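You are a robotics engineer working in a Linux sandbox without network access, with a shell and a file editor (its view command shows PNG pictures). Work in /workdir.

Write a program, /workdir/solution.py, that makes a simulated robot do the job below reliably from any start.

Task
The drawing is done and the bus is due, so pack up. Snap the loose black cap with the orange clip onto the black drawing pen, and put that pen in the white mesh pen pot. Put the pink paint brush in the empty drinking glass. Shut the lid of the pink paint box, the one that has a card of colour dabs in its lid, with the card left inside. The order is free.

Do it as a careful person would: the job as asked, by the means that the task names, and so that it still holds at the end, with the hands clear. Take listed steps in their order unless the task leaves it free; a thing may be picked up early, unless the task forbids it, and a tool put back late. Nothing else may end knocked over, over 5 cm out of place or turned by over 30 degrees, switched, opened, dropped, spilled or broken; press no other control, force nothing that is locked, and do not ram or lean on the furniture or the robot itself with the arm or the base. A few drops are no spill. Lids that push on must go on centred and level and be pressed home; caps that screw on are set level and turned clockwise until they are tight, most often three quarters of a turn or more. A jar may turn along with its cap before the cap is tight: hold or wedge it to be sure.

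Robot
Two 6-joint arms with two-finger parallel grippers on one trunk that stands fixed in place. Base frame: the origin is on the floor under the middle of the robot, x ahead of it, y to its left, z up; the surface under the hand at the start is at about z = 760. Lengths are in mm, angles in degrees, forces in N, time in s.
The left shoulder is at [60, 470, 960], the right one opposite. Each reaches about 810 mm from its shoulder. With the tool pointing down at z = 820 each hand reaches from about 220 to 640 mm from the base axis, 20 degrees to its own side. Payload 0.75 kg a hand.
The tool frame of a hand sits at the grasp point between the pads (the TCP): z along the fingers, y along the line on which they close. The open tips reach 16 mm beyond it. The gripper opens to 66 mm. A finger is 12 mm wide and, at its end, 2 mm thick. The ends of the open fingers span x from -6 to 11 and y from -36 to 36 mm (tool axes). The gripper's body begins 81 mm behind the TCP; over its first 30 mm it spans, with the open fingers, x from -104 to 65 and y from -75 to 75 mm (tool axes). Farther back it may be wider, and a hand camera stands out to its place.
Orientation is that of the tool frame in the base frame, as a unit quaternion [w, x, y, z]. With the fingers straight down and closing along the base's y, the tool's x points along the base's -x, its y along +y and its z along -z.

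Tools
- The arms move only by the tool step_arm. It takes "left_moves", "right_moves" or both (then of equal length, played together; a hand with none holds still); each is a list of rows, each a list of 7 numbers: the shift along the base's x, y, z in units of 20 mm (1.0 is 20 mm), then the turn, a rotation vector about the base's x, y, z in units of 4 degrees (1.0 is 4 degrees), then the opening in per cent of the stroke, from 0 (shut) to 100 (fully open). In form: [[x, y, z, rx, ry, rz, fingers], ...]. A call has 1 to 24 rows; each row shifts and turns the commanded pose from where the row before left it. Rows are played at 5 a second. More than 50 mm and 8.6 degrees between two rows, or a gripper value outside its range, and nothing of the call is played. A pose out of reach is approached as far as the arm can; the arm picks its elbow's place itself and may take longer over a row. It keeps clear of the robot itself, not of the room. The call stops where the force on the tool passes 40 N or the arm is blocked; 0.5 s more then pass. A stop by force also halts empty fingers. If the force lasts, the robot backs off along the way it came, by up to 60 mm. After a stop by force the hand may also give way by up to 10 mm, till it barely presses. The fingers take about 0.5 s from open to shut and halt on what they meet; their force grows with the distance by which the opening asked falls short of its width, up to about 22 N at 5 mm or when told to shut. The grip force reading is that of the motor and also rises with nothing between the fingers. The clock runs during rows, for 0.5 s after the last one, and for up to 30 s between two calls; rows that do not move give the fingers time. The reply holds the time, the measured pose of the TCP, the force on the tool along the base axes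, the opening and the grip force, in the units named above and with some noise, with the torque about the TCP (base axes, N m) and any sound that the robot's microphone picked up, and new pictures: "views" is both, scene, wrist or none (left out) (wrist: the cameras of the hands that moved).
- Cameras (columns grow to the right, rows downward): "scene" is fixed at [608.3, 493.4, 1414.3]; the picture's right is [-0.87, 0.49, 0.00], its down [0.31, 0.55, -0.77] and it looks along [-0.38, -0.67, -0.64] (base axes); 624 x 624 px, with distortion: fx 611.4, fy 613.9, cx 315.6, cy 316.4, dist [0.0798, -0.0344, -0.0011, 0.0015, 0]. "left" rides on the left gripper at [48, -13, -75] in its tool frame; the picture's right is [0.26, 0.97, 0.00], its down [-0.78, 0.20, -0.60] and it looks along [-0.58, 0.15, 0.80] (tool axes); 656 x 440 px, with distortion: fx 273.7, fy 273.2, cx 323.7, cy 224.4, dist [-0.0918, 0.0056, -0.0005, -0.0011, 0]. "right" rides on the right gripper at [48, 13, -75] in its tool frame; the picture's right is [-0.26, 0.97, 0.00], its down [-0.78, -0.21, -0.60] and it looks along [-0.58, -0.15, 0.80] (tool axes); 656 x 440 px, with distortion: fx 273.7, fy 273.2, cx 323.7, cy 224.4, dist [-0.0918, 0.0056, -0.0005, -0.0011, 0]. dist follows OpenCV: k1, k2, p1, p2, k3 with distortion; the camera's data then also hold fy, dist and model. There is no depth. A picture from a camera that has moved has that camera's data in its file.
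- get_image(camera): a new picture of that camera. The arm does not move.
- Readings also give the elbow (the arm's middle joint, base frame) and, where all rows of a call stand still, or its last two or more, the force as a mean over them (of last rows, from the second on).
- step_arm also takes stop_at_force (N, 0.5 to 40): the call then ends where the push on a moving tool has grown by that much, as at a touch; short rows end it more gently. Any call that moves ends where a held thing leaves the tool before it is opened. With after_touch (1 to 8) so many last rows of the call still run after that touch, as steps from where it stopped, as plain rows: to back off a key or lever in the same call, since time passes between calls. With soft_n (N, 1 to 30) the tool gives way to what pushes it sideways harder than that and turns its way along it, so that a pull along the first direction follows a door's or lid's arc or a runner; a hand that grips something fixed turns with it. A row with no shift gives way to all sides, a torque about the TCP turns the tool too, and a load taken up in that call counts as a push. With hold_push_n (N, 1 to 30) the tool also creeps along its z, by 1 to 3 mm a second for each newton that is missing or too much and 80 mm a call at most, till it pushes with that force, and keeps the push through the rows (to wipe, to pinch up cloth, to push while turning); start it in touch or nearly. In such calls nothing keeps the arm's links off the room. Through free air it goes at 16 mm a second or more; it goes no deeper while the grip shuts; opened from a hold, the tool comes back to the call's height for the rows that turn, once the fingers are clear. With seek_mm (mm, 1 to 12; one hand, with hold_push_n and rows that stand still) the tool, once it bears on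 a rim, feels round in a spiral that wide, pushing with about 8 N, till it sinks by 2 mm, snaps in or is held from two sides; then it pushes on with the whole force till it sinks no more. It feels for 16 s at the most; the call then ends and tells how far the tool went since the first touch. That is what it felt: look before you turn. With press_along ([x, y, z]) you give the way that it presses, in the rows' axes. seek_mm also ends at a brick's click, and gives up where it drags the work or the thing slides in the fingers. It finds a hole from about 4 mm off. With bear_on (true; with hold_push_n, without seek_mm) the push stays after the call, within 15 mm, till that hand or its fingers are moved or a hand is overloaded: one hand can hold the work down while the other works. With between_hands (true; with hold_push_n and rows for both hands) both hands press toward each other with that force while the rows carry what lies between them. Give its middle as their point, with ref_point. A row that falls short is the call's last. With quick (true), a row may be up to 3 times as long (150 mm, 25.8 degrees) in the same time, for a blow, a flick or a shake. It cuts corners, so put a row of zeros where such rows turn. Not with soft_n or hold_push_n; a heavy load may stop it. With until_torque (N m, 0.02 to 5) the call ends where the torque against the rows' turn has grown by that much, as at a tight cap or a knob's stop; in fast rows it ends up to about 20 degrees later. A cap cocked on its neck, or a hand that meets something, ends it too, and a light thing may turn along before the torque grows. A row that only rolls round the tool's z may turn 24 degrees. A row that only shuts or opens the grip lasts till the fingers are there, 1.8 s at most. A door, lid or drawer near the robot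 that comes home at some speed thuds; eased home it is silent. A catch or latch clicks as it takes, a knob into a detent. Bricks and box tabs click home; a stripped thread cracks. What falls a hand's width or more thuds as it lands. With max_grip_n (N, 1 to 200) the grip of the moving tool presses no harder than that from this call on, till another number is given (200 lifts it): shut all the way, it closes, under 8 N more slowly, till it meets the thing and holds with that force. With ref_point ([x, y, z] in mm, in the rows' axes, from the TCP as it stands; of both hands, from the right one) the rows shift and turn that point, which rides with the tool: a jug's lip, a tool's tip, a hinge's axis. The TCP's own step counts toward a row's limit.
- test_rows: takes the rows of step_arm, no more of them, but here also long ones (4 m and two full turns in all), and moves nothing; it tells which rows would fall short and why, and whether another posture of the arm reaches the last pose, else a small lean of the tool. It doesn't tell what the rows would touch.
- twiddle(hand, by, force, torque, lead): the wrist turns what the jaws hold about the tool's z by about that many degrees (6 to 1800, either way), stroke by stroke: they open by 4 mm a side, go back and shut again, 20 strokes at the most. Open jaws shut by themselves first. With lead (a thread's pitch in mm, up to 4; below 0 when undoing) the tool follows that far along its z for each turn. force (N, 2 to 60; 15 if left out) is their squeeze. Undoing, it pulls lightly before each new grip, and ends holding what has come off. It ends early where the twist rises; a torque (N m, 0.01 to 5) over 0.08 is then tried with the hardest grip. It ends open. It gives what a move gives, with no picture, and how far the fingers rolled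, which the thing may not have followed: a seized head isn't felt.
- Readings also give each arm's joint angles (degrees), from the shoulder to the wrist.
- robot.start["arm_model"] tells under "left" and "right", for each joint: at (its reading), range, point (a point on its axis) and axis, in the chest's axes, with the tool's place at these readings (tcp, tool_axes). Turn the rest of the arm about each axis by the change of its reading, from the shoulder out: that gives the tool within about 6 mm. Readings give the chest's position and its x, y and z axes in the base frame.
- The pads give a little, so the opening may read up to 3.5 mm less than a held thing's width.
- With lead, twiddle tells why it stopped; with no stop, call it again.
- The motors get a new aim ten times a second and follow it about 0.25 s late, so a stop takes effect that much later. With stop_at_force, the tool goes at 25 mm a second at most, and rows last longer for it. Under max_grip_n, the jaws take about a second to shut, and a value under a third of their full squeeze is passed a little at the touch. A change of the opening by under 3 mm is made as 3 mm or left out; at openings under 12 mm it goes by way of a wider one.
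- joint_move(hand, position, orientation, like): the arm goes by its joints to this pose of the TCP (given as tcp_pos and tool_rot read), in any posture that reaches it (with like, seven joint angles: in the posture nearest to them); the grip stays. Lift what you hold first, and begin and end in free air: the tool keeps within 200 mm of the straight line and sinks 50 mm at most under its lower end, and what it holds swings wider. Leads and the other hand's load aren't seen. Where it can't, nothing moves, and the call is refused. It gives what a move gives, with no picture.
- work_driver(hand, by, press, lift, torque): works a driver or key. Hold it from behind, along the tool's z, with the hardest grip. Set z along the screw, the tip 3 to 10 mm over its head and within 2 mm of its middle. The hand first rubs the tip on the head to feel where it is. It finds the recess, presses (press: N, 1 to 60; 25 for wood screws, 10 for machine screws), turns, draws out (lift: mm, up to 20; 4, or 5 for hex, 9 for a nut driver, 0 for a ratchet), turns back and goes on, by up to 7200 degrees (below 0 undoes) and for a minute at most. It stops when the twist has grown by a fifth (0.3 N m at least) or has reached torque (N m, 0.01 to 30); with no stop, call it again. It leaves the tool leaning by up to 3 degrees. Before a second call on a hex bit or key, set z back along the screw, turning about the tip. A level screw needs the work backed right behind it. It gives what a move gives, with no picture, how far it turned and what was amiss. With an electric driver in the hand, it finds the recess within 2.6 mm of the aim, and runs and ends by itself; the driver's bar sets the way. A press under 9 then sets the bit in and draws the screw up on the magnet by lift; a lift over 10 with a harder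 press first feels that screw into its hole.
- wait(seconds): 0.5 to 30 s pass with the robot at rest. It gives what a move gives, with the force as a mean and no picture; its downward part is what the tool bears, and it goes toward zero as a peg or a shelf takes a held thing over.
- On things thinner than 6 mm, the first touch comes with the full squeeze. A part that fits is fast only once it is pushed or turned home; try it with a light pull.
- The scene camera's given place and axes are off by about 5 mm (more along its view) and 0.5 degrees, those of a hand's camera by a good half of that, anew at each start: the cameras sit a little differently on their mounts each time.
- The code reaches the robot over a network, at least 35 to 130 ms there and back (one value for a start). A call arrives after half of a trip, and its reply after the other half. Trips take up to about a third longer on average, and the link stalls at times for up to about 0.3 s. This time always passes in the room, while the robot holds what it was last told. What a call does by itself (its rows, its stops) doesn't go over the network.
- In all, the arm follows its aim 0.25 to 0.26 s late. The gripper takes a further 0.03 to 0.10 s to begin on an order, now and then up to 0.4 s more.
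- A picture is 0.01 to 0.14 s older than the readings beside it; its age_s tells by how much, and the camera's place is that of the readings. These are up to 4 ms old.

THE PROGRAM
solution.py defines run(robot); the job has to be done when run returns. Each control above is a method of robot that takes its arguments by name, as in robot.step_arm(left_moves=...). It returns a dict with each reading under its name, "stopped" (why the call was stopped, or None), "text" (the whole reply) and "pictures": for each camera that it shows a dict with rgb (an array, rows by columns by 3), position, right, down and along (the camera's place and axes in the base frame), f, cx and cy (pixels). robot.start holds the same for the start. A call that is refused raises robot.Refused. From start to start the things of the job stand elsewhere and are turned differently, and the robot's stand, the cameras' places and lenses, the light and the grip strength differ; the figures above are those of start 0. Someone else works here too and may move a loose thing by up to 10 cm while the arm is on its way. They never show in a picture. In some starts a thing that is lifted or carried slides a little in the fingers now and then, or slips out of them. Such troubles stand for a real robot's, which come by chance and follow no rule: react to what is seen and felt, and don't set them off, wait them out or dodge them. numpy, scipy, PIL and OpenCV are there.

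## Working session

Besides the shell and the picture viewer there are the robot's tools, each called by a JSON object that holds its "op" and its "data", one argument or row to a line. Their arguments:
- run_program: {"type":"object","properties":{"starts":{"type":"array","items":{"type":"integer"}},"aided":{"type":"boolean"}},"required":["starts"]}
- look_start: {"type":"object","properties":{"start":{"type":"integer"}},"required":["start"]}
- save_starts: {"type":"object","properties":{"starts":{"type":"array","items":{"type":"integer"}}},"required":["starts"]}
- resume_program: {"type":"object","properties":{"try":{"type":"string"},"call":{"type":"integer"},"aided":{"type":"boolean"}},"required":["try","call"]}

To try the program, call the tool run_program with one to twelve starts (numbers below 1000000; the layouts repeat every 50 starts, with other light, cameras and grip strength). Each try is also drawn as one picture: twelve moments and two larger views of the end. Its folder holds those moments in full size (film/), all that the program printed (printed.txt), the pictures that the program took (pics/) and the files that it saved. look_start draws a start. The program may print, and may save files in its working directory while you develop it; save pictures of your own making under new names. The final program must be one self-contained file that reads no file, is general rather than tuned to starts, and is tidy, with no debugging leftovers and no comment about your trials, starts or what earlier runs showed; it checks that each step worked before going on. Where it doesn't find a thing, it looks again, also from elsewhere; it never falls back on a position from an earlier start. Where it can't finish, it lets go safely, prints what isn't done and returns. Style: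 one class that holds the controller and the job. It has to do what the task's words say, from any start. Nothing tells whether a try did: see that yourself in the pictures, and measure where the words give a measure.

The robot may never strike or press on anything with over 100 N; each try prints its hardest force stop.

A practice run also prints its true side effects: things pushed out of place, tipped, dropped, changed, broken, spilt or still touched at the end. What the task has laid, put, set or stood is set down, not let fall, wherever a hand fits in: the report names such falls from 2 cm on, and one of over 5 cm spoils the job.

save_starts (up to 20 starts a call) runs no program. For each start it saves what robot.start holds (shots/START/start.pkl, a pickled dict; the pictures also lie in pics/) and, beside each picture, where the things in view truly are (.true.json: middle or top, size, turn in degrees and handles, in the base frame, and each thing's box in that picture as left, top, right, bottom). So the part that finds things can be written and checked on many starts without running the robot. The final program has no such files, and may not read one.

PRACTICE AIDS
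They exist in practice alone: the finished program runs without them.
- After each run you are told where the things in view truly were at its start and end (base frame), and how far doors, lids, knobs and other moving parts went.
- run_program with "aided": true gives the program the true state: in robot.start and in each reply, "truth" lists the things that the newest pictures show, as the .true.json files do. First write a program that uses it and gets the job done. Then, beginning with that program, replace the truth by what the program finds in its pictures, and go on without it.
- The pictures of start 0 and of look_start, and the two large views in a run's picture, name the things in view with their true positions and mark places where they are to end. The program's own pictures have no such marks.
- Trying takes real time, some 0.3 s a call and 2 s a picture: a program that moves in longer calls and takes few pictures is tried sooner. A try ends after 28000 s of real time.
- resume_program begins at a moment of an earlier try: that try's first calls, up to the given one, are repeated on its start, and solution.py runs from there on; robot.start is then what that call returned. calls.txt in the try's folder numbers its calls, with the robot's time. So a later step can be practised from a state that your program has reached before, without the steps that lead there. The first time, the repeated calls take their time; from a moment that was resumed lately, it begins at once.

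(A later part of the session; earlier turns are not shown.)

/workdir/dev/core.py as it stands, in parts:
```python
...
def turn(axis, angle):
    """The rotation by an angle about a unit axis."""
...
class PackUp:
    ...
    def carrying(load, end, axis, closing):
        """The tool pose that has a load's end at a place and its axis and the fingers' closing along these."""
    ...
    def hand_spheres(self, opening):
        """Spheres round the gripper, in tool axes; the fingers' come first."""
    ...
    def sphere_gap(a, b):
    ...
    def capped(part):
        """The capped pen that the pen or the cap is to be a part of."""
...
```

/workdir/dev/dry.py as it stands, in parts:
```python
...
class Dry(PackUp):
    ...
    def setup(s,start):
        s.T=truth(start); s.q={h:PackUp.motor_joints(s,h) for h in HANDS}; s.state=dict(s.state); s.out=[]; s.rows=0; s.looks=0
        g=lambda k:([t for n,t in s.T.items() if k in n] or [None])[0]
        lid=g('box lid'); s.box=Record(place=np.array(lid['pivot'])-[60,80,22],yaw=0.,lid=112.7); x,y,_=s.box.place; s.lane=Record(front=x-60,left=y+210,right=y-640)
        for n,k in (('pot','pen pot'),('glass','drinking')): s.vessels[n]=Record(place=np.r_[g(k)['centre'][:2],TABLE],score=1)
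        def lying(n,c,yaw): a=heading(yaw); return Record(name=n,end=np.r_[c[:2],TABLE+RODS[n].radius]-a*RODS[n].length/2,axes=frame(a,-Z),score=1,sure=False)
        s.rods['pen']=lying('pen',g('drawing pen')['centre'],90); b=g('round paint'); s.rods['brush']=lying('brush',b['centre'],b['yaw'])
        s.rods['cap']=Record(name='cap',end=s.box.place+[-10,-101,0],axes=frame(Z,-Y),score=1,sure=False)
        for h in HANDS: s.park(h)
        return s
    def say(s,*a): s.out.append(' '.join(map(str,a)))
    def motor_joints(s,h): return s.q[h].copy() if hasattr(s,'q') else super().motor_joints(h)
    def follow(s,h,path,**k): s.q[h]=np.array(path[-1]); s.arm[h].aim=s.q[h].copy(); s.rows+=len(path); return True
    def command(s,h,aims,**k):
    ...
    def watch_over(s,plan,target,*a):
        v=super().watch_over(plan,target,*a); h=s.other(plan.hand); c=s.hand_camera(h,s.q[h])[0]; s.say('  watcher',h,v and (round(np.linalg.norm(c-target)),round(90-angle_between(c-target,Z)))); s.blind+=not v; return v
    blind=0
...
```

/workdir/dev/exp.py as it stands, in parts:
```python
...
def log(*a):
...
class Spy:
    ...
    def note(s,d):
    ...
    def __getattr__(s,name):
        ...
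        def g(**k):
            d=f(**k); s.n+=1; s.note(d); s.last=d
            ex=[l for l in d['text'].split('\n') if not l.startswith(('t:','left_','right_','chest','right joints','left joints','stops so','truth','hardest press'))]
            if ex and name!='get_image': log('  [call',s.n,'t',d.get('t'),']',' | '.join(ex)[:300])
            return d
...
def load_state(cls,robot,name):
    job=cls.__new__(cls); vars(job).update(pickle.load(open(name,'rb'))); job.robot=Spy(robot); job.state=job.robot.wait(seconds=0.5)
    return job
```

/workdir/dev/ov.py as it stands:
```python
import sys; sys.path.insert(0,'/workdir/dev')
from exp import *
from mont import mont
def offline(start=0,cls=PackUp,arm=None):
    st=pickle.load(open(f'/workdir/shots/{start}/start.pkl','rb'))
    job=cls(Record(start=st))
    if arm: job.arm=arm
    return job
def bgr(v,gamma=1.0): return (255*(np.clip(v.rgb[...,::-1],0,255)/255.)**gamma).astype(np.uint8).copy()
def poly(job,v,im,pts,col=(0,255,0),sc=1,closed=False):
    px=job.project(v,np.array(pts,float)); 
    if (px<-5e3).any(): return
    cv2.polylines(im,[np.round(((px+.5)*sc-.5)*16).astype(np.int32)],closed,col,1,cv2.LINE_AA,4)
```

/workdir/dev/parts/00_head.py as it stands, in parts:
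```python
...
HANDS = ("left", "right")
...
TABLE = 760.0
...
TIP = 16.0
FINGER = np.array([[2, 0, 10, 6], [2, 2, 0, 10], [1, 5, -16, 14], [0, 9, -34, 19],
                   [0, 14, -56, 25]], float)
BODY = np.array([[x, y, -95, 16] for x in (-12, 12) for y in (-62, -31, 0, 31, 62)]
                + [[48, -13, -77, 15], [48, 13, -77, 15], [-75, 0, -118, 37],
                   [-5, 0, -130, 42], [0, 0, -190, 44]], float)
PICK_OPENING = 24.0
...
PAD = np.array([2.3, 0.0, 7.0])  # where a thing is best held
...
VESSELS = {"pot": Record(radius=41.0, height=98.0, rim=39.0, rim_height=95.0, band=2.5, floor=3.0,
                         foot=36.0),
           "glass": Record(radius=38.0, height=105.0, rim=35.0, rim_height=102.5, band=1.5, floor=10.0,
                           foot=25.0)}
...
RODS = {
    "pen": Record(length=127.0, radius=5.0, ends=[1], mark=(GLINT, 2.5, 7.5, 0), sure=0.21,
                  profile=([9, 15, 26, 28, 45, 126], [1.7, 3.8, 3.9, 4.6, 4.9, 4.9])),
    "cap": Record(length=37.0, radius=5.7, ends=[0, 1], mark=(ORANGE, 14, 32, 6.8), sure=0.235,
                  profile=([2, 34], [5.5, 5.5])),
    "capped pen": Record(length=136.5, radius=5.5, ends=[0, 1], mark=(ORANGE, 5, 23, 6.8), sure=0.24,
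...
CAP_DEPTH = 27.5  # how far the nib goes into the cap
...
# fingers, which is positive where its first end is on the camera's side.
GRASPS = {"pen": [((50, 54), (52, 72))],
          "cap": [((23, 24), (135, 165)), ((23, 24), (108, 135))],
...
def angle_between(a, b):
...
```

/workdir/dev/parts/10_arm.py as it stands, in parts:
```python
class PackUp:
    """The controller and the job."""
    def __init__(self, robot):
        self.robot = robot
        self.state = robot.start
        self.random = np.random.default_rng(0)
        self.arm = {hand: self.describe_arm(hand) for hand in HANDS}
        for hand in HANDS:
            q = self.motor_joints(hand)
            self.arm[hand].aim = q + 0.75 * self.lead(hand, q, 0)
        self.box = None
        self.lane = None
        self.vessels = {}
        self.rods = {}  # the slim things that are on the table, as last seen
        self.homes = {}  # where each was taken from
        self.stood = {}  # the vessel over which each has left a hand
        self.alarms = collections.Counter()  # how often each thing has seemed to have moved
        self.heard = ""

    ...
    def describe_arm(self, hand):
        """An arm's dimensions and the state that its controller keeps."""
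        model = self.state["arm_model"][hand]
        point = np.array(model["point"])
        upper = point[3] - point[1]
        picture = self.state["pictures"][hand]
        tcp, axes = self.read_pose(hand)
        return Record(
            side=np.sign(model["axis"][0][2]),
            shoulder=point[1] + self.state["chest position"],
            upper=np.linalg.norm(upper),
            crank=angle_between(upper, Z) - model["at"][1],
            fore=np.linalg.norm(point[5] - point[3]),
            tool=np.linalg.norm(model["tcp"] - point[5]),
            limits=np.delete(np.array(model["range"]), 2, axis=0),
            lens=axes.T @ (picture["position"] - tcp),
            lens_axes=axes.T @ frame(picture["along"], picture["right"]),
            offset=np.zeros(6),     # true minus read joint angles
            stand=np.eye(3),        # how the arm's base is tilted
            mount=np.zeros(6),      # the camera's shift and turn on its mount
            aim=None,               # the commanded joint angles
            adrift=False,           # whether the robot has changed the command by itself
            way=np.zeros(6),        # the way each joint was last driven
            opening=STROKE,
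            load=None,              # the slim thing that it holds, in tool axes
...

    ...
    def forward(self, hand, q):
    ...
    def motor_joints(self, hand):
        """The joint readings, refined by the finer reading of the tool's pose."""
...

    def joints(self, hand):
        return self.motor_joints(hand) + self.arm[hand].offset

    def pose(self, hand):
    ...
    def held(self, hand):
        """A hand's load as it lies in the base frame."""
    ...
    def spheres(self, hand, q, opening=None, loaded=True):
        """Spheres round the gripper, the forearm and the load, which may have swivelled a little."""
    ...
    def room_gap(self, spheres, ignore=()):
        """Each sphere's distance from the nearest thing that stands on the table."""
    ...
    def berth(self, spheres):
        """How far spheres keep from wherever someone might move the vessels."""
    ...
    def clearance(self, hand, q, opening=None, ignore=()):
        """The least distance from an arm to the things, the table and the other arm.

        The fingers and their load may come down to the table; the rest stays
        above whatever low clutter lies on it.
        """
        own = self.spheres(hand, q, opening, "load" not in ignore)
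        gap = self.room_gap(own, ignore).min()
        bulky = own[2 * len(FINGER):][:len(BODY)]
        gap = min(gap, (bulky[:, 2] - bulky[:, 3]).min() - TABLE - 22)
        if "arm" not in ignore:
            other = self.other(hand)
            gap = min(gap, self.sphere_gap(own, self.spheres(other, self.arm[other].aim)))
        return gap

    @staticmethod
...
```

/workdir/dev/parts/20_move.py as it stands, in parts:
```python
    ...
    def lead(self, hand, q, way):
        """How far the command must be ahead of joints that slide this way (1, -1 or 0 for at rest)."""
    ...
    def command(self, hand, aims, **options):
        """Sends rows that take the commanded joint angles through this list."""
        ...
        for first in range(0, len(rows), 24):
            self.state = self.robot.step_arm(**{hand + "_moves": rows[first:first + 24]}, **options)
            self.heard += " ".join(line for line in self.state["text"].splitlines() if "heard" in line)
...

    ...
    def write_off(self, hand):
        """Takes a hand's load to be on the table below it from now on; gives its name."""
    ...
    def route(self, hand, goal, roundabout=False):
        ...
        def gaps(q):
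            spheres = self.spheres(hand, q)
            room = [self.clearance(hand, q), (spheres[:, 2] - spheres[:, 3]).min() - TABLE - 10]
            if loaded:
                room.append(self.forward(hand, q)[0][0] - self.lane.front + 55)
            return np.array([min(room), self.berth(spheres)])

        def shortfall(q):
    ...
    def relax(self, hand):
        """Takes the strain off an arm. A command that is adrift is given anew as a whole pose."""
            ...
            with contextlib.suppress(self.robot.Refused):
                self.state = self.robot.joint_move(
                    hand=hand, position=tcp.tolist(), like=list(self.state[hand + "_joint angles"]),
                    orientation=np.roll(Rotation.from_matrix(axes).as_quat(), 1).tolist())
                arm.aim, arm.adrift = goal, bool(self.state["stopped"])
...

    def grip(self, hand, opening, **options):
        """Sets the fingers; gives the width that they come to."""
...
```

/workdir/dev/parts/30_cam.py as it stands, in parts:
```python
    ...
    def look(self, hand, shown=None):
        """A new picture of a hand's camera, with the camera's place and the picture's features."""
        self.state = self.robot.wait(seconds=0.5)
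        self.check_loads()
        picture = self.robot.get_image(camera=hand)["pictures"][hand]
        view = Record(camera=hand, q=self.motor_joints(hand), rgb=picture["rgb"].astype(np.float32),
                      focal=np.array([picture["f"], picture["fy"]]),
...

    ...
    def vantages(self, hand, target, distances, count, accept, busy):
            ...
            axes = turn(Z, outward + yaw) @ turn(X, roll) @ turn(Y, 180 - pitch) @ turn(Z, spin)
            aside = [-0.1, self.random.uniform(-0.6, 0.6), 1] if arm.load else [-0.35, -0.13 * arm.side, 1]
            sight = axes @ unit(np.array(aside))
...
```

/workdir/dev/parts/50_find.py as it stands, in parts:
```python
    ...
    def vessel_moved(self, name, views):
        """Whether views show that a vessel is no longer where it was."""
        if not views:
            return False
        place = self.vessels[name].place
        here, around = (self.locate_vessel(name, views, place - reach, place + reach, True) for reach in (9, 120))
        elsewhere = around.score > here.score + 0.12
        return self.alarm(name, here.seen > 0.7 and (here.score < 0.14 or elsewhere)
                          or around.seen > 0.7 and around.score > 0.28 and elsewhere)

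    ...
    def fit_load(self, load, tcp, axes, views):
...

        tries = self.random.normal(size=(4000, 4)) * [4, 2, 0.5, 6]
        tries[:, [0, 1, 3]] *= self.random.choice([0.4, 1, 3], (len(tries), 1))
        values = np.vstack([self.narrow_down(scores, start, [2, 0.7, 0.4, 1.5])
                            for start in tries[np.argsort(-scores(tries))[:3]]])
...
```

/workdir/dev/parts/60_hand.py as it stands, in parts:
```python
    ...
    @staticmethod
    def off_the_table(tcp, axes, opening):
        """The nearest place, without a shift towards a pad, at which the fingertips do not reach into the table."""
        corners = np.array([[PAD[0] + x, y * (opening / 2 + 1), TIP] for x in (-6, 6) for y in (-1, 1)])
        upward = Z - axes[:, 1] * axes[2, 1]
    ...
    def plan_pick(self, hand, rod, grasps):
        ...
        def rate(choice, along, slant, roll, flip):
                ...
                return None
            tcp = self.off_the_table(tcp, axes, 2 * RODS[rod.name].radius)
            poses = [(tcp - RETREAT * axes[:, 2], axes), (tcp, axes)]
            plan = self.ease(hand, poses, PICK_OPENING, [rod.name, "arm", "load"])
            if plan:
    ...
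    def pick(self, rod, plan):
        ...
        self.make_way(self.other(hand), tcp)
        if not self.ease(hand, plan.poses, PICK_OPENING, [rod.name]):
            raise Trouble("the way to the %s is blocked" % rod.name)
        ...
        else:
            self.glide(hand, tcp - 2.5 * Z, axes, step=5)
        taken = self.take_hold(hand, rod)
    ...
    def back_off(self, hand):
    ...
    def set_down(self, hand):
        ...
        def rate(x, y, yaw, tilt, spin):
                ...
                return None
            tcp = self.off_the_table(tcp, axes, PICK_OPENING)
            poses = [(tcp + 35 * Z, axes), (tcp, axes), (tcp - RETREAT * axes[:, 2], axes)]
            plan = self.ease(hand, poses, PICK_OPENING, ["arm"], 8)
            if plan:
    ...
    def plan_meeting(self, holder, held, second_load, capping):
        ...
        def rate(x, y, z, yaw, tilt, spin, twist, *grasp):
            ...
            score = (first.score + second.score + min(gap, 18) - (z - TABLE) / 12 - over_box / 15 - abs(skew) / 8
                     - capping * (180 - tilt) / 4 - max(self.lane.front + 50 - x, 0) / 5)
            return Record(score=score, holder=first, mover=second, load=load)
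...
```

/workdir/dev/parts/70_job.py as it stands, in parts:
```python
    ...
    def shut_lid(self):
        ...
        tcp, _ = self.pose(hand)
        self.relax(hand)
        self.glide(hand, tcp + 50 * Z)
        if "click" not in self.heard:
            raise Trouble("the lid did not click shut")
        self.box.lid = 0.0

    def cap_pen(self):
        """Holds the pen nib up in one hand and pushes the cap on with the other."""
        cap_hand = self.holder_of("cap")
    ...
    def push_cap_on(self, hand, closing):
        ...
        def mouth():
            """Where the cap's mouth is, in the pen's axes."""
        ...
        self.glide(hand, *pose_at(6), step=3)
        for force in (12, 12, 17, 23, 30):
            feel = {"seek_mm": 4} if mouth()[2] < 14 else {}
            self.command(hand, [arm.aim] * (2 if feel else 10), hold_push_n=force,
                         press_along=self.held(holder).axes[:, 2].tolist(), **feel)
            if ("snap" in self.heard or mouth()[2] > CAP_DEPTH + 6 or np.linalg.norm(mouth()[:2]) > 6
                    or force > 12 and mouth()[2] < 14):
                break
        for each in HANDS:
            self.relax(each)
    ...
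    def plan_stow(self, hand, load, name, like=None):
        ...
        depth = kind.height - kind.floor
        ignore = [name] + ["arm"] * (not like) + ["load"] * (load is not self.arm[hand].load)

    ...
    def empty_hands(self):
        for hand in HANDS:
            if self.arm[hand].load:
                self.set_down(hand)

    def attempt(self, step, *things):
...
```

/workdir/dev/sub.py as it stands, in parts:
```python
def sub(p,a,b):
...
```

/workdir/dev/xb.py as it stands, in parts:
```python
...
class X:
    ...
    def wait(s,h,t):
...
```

View /workdir/view/a.png

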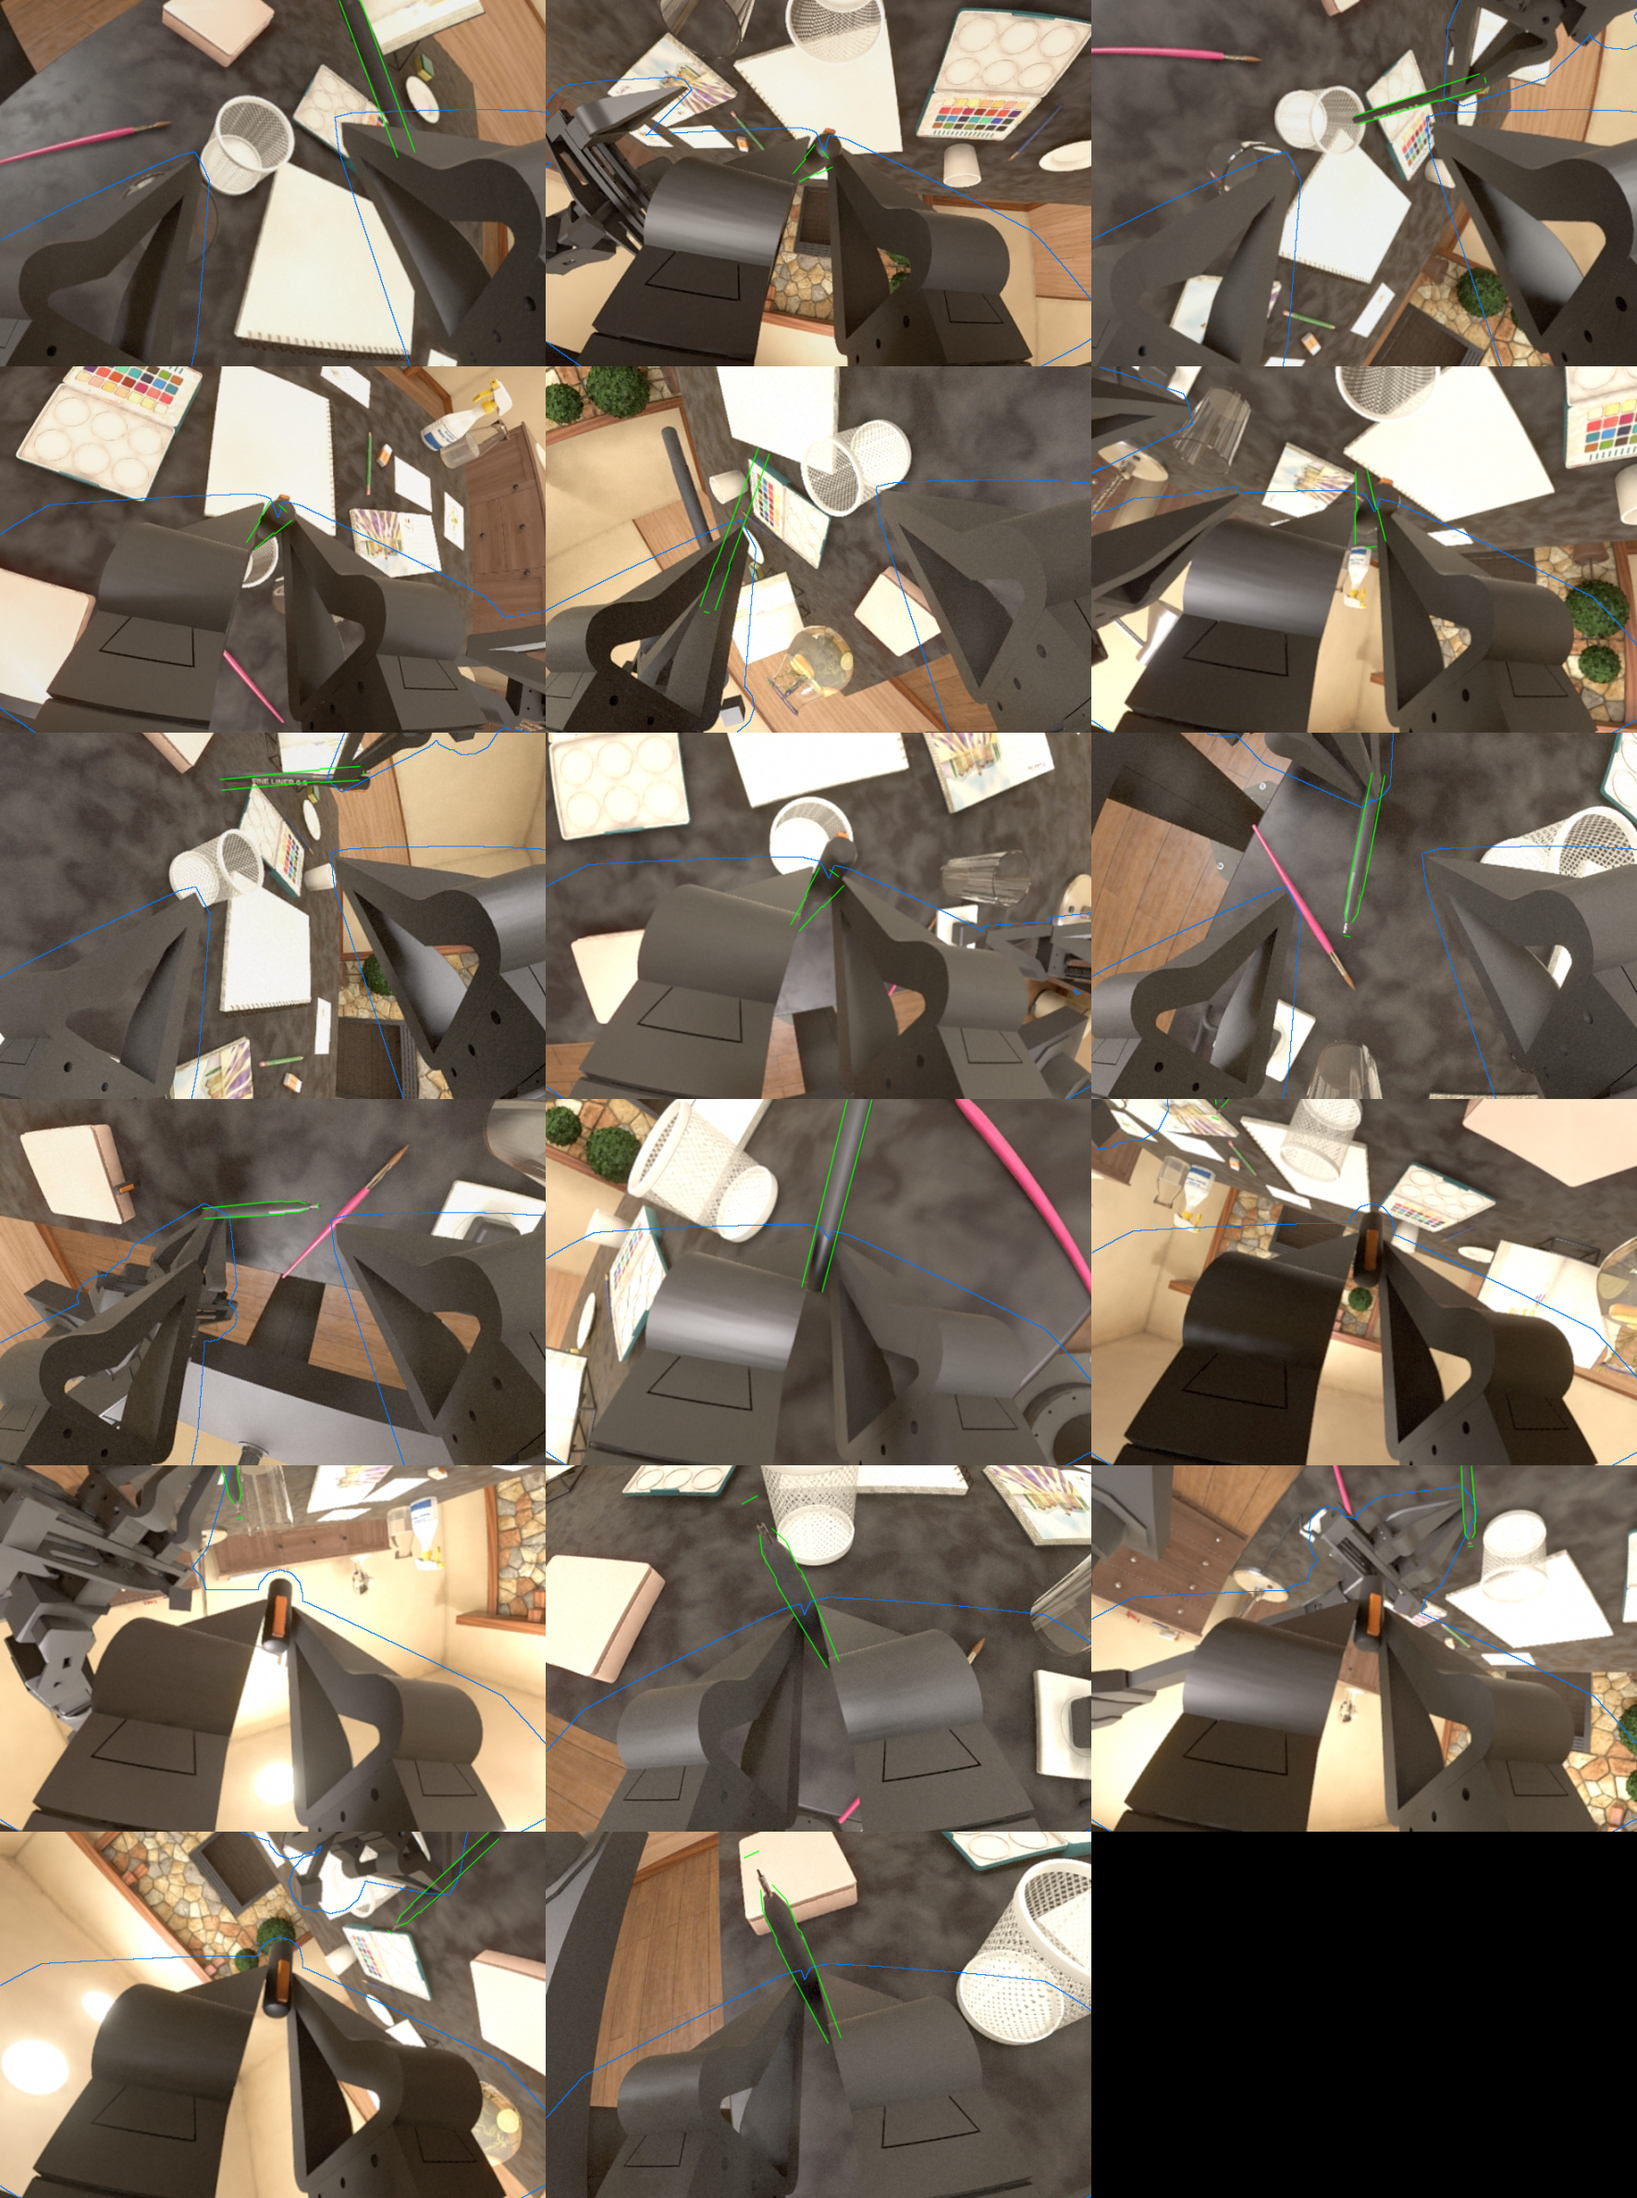

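```bash
cd /workdir/dev && export OMP_NUM_THREADS=1 && cat > /tmp/a.py <<'EOF'
import sys; sys.path.insert(0,'/workdir/dev')
from ov import *
job=offline(0)
def mk(name,along,slant,off):
    axes=turn(Y,-slant); a=axes[:,2]
    return Record(name=name,end=PAD-along*a+off*np.cross(Y,a)*-np.sign(a[0]),axes=axes)
for cs in (135,150,165):
  for off in (0,6):
    for along in (50,54,60,66):
        row=[]
        for ps in (52,62,72,82,92):
            pen=job.capped(mk('pen',along,ps,off)); cap=job.capped(mk('cap',24,cs,0)); g=[]
            for tw in (-130,-90,-50,50,90,130):
                closing=Y; p=job.carrying(pen,np.zeros(3),-Z,closing); c=job.carrying(cap,np.zeros(3),-Z,turn(Z,tw)@closing)
                S=job.hand_spheres(20); f=lambda t,a:np.c_[t+S[:,:3]@a.T,S[:,3]]
                g.append(min(job.sphere_gap(f(*P),f(*c)) for P in (p,(p[0]-40*p[1][:,2],p[1]))))
            row.append('%3.0f/%3.0f'%(min(g[1],g[4]),max(g)))
        print('cap',cs,'off',off,'along',along,' '.join(row))
EOF
python3 /tmp/a.py
```

```text
cap 135 off 0 along 50  -8/ 10   3/ 17  16/ 22  26/ 26  30/ 30
cap 135 off 0 along 54  -9/ 12   3/ 20  16/ 26  30/ 30  34/ 34
cap 135 off 0 along 60 -10/ 11   3/ 23  18/ 31  33/ 35  40/ 40
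cap 135 off 0 along 66 -10/  9   5/ 23  20/ 35  36/ 41  45/ 45
cap 135 off 6 along 50  -4/ 15   8/ 21  21/ 24  28/ 28  30/ 30
cap 135 off 6 along 54  -4/ 17   8/ 24  22/ 28  32/ 32  34/ 34
cap 135 off 6 along 60  -5/ 16   9/ 28  23/ 33  37/ 37  40/ 40
cap 135 off 6 along 66  -5/ 15  10/ 29  26/ 39  41/ 43  46/ 46
cap 150 off 0 along 50 -14/  4  -0/ 17  15/ 22  26/ 26  30/ 30
cap 150 off 0 along 54 -14/  4   1/ 18  16/ 25  30/ 30  33/ 33
cap 150 off 0 along 60 -13/  4   3/ 19  19/ 30  34/ 35  39/ 39
cap 150 off 0 along 66 -11/  5   5/ 19  22/ 34  38/ 41  45/ 45
cap 150 off 6 along 50 -10/ 10   5/ 20  20/ 24  28/ 28  30/ 30
cap 150 off 6 along 54  -8/ 10   7/ 23  22/ 28  32/ 32  34/ 34
cap 150 off 6 along 60  -8/ 10   8/ 25  24/ 33  37/ 37  40/ 40
cap 150 off 6 along 66  -6/ 11  11/ 25  27/ 38  43/ 43  46/ 46
cap 165 off 0 along 50 -15/ -5   0/ 10  16/ 21  26/ 26  30/ 30
cap 165 off 0 along 54 -14/ -4   2/ 11  18/ 25  30/ 30  33/ 33
cap 165 off 0 along 60 -12/ -3   4/ 13  20/ 29  35/ 35  39/ 39
cap 165 off 0 along 66  -9/ -1   7/ 16  24/ 30  39/ 40  45/ 45
cap 165 off 6 along 50 -11/  1   5/ 16  21/ 24  28/ 28  30/ 30
cap 165 off 6 along 54  -9/  1   7/ 17  23/ 27  31/ 31  34/ 34
cap 165 off 6 along 60  -7/  2   9/ 19  26/ 33  37/ 37  39/ 39
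cap 165 off 6 along 66  -4/  4  12/ 21  29/ 36  42/ 42  45/ 45
```

```bash
cd /workdir/dev && export OMP_NUM_THREADS=1 && grep -n "motor_joints\|self.state =" parts/*.py && cat > /tmp/e5.py <<'EOF'
import sys; sys.path.insert(0,'/workdir/dev')
from sub import sub
sub('00_head.py','"pen": [((50, 54), (52, 72))],','"pen": [((52, 58), (66, 88))],')
sub('10_arm.py','''        for hand in HANDS:
            q = self.motor_joints(hand)
            self.arm[hand].aim = q + 0.75 * self.lead(hand, q, 0)
''','''        self.note(robot.start)
        for hand, arm in self.arm.items():
            arm.aim = arm.read + 0.75 * self.lead(hand, arm.read, 0)
''')
sub('10_arm.py','''            aim=None,               # the commanded joint angles
''','''            read=None,              # the joint angles as read
            aim=None,               # the commanded joint angles
''')
sub('10_arm.py','''    def joints(self, hand):
        return self.motor_joints(hand) + self.arm[hand].offset
''','''    def note(self, reply):
        """Takes in the readings of a reply."""
        self.state = reply
        for hand, arm in self.arm.items():
            arm.read = self.motor_joints(hand)

    def joints(self, hand):
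        return self.arm[hand].read + self.arm[hand].offset
''')
sub('10_arm.py','''        The fingers and their load may come down to the table; the rest stays
        above whatever low clutter lies on it.
        """
        own = self.spheres(hand, q, opening, "load" not in ignore)
        gap = self.room_gap(own, ignore).min()
        bulky = own[2 * len(FINGER):][:len(BODY)]
        gap = min(gap, (bulky[:, 2] - bulky[:, 3]).min() - TABLE - 22)
        if "arm" not in ignore:
            other = self.other(hand)
            gap = min(gap, self.sphere_gap(own, self.spheres(other, self.arm[other].aim)))
        return gap
''','''        Things, the "table", the other "arm" and the "load" may be ignored; even
        so the gripper's body stays above whatever low clutter lies on the table.
        """
        own = self.spheres(hand, q, opening, "load" not in ignore)
        height = own[:, 2] - own[:, 3] - TABLE
        gaps = [self.room_gap(own, ignore).min(), height[2 * len(FINGER):][:len(BODY)].min() - 22]
        if "table" not in ignore:
            gaps.append(height.min() - 10)
        if "arm" not in ignore:
            gaps.append(self.sphere_gap(own, self.spheres(self.other(hand), self.joints(self.other(hand)))))
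        return min(gaps)
''')
sub('20_move.py','''        q = self.motor_joints(hand)
        return q + self.lead(hand, q, 0)''','''        return self.arm[hand].read + self.lead(hand, self.arm[hand].read, 0)''')
sub('20_move.py','''            self.state = self.robot.step_arm(**{hand + "_moves": rows[first:first + 24]}, **options)''','''            self.note(self.robot.step_arm(**{hand + "_moves": rows[first:first + 24]}, **options))''')
sub('20_move.py','''                self.state = self.robot.joint_move(
                    hand=hand, position=tcp.tolist(), like=list(self.state[hand + "_joint angles"]),
                    orientation=np.roll(Rotation.from_matrix(axes).as_quat(), 1).tolist())''','''                self.note(self.robot.joint_move(
                    hand=hand, position=tcp.tolist(), like=list(self.state[hand + "_joint angles"]),
                    orientation=np.roll(Rotation.from_matrix(axes).as_quat(), 1).tolist()))''')
sub('20_move.py','''            spheres = self.spheres(hand, q)
            room = [self.clearance(hand, q), (spheres[:, 2] - spheres[:, 3]).min() - TABLE - 10]
            if loaded:
                room.append(self.forward(hand, q)[0][0] - self.lane.front + 55)
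            return np.array([min(room), self.berth(spheres)])
''','''            room = self.clearance(hand, q)
            if loaded:
                room = min(room, self.forward(hand, q)[0][0] - self.lane.front + 55)
            return np.array([room, self.berth(self.spheres(hand, q))])
''')
sub('30_cam.py','''        self.state = self.robot.wait(seconds=0.5)''','''        self.note(self.robot.wait(seconds=0.5))''')
sub('30_cam.py','q=self.motor_joints(hand), rgb','q=self.arm[hand].read, rgb')
sub('30_cam.py','[-0.1, self.random.uniform(-0.6, 0.6), 1]','[-0.22, self.random.uniform(-0.6, 0.6), 1]')
sub('50_find.py','''        if not views:
            return False
        place = self.vessels[name].place
''','''        place = self.vessels[name].place
        views = [view for view in views if angle_between(view.place - place - VESSELS[name].height * Z, Z) < 70]
        if not views:
            return False
''')
sub('50_find.py','''        tries = self.random.normal(size=(4000, 4)) * [4, 2, 0.5, 6]
        tries[:, [0, 1, 3]] *= self.random.choice([0.4, 1, 3], (len(tries), 1))
''','''        spreads = np.array([[1.5, 1, 0.5, 2.5], [4, 2, 0.5, 6], [12, 5, 0.5, 18], [4, 2, 0.5, 60]])
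        tries = self.random.normal(size=(6000, 4)) * np.tile(spreads, (1500, 1))
''')
sub('60_hand.py','''            tcp = self.off_the_table(tcp, axes, 2 * RODS[rod.name].radius)
''','''            tcp = self.off_the_table(tcp, axes)
''')
sub('60_hand.py','''            tcp = self.off_the_table(tcp, axes, PICK_OPENING)
''','''            tcp = self.off_the_table(tcp, axes)
''')
sub('60_hand.py','''    def off_the_table(tcp, axes, opening):
        """The nearest place, without a shift towards a pad, at which the fingertips do not reach into the table."""
        corners = np.array([[PAD[0] + x, y * (opening / 2 + 1), TIP] for x in (-6, 6) for y in (-1, 1)])''','''    def off_the_table(tcp, axes):
        """The nearest place, without a shift towards a pad, at which the open fingers do not reach into the table."""
        corners = np.array([[PAD[0] + x, y * PICK_OPENING / 2, TIP] for x in (-6, 6) for y in (-1, 1)])''')
sub('60_hand.py','[rod.name, "arm", "load"])','[rod.name, "table", "arm", "load"])')
sub('60_hand.py','PICK_OPENING, [rod.name]):','PICK_OPENING, [rod.name, "table"]):')
sub('60_hand.py','tcp - 2.5 * Z','tcp - 2.2 * Z')
sub('60_hand.py','PICK_OPENING, ["arm"], 8)','PICK_OPENING, ["table", "arm"], 8)')
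sub('60_hand.py','capping * (180 - tilt) / 4','capping * (180 - tilt) / 2.5')
sub('60_hand.py','''        self.relax(hand)
        if passed_on:
            self.arm[hand].load = None
        else:
            self.write_off(hand)
        self.grip(hand, PICK_OPENING)
        self.back_off(hand)
''','''        self.relax(hand)
        if passed_on:
            self.arm[hand].load = None
        else:
            self.write_off(hand)
        self.grip(hand, PICK_OPENING)
        self.back_off(hand)
''')
sub('70_job.py','ignore = [name] + ','ignore = [name, "table"] + ')
sub('70_job.py','''        for force in (12, 12, 17, 23, 30):
            feel = {"seek_mm": 4} if mouth()[2] < 14 else {}
            self.command(hand, [arm.aim] * (2 if feel else 10), hold_push_n=force,
                         press_along=self.held(holder).axes[:, 2].tolist(), **feel)
            if ("snap" in self.heard or mouth()[2] > CAP_DEPTH + 6 or np.linalg.norm(mouth()[:2]) > 6
                    or force > 12 and mouth()[2] < 14):
                break
''','''        for force, seek in ((12, 4), (12, 6), (12, 8), (13, 0), (17, 0), (22, 0), (28, 0)):
            if "snap" in self.heard or mouth()[2] > CAP_DEPTH + 8 or np.linalg.norm(mouth()[:2]) > 7:
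                break
            if bool(seek) == (mouth()[2] < 17):  # it feels its way until it is past the barrel's shoulder
                self.command(hand, [arm.aim] * (2 if seek else 10), hold_push_n=force,
                             press_along=self.held(holder).axes[:, 2].tolist(), **({"seek_mm": seek} if seek else {}))
''')
s=open('/workdir/dev/dry.py').read()
s=s.replace("s.q={h:PackUp.motor_joints(s,h) for h in HANDS}; ","")
s=s.replace("    def motor_joints(s,h): return s.q[h].copy() if hasattr(s,'q') else super().motor_joints(h)\n","")
s=s.replace("s.q[h]=np.array(path[-1]); s.arm[h].aim=s.q[h].copy();","s.arm[h].read=np.array(path[-1]); s.arm[h].aim=s.arm[h].read.copy();").replace("s.q[h])[0]","s.arm[h].read)[0]")
open('/workdir/dev/dry.py','w').write(s)
s=open('/workdir/dev/exp.py').read()
s=s.replace("job.state=job.robot.wait(seconds=0.5)","job.note(job.robot.wait(seconds=0.5))")
s=s.replace("            d=f(**k); s.n+=1;","            try: d=f(**k)\n            except s.Refused as e: log('  [refused',name,str(e)[:200],']'); raise\n            s.n+=1;")
open('/workdir/dev/exp.py','w').write(s)
EOF
python3 /tmp/e5.py && ./build.sh && time python3 t6.py '../runs/030*/v*inspect*'
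```

```text
parts/10_arm.py:6:        self.state = robot.start
parts/10_arm.py:10:            q = self.motor_joints(hand)
parts/10_arm.py:100:    def motor_joints(self, hand):
parts/10_arm.py:111:        return self.motor_joints(hand) + self.arm[hand].offset
parts/20_move.py:18:        q = self.motor_joints(hand)
parts/20_move.py:29:            self.state = self.robot.step_arm(**{hand + "_moves": rows[first:first + 24]}, **options)
parts/20_move.py:228:                self.state = self.robot.joint_move(
parts/30_cam.py:5:        self.state = self.robot.wait(seconds=0.5)
parts/30_cam.py:8:        view = Record(camera=hand, q=self.motor_joints(hand), rgb=picture["rgb"].astype(np.float32),
030_start0/v05_inspect_pen 3 prior [ 0.5  0.9 -1.3] tilt -0 fit [1.4 0.9 0.2] tilt +0 7.0
030_start0/v07_inspect_cappedpen 3 prior [81.3  0.8 64.3] tilt +42 fit [ 0.3 -0.6  1.3] tilt -3 8.9
030_start0/v09_inspect_cappedpen 3 prior [80.2  0.3 71.1] tilt +8 fit [ 1.2  0.3 -0.3] tilt -1 0.3
030_start0/v11_inspect_cappedpen 3 prior [81.5 -0.3 72. ] tilt +20 fit [ 6.8 -0.3  1.6] tilt -1 7.6
030_start0/v13_inspect_cappedpen 3 prior [71.5  0.6 92.6] tilt +14 fit [-1.6  0.4  0.1] tilt -1 5.2
030_start0/v15_inspect_cappedpen 3 prior [71.1  1.4 92.2] tilt -24 fit [-1.2  1.3  0.6] tilt +0 0.3
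030_start0/v17_inspect_cappedpen 3 prior [71.8  1.8 91.6] tilt +7 fit [3.7 2.1 3. ] tilt +0 6.2
030_start0/v19_inspect_cappedpen 3 prior [71.3  0.9 91.6] tilt -14 fit [112.7   0.7  35.7] tilt -12 -0.4
030_start0/v21_inspect_cappedpen 3 prior [72.8 -0.4 92.2] tilt +20 fit [ 1.6 -0.2  2.2] tilt -0 0.5
030_start0/v28_inspect_brush 2 prior [ 1.5 -0.2  0.7] tilt -3 fit [-0.5  0.1  1.9] tilt -3 4.4
030_start16/v04_inspect_pen 3 prior [-0.4 -1.7  0. ] tilt +0 fit [-0.8 -0.4  1.2] tilt -0 14.1
030_start16/v10_inspect_pen 3 prior [ 3.2  1.7 -0.8] tilt -0 fit [ 3.2  1.8 -0.2] tilt -0 1.6
030_start16/v13_inspect_pen 3 prior [ 3.   1.6 -1. ] tilt -6 fit [ 1.9  1.4 -0.9] tilt -0 4.8
030_start16/v15_inspect_cappedpen 2 prior [51.8  3.1 17.9] tilt -63 fit [-0.7  3.1  2.3] tilt -1 6.5
030_start16/v17_inspect_cappedpen 2 prior [31.  -1.3 22.3] tilt -6 fit [-4.4 -1.4  6.6] tilt -6 1.1
030_start16/v23_inspect_brush 2 prior [2.8 0.4 1.6] tilt -12 fit [2.6 0.6 3.7] tilt -13 6.6
030_start2/v04_inspect_pen 3 prior [-1.9 -2.   0.4] tilt +0 fit [-1.2 -1.6  0.8] tilt -0 19.3
030_start2/v10_inspect_pen 3 prior [ 1.1  0.2 -0.5] tilt -1 fit [ 2.5  0.7 -0.7] tilt -0 6.8
030_start2/v12_inspect_cappedpen 2 prior [53.7  2.4 13.9] tilt -60 fit [-0.4  2.4  2.3] tilt -3 1.4
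030_start2/v14_inspect_cappedpen 2 prior [ 0.1 -1.6  3.3] tilt +2 fit [ 2.1 -1.9  2.3] tilt +0 6.0
030_start2/v19_inspect_brush 2 prior [-1.3 -2.4  0.7] tilt -1 fit [-0.9 -2.5  1.3] tilt -0 16.8
real	0m12.859s
user	0m12.199s
sys	0m1.152s
```

```bash
cd /workdir; wc -l dev/parts/*.py dev/*.py; ls runs | tail -5
```

```text
   146 dev/parts/00_head.py
   244 dev/parts/10_arm.py
   296 dev/parts/20_move.py
   170 dev/parts/30_cam.py
   183 dev/parts/40_box.py
   309 dev/parts/50_find.py
   211 dev/parts/60_hand.py
   246 dev/parts/70_job.py
    36 dev/cal2.py
    39 dev/cal3.py
    18 dev/cal4.py
    14 dev/cal5.py
    52 dev/capx.py
  1805 dev/core.py
    10 dev/crop.py
    23 dev/data.py
    56 dev/dry.py
    47 dev/exp.py
    43 dev/fit.py
    22 dev/fr.py
    40 dev/fr2.py
    18 dev/mont.py
    13 dev/ov.py
    59 dev/pnp.py
    20 dev/show.py
     2 dev/sub.py
    34 dev/t1.py
    21 dev/t10.py
    11 dev/t11.py
    28 dev/t12.py
    26 dev/t2.py
    25 dev/t3.py
    25 dev/t4.py
     9 dev/t5.py
    13 dev/t6.py
    16 dev/t7.py
    14 dev/t8.py
    13 dev/t9.py
   121 dev/trial.py
     8 dev/truth.py
    58 dev/xb.py
  4544 total
028_start0
029_start0
030_start0
030_start16
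030_start2
```

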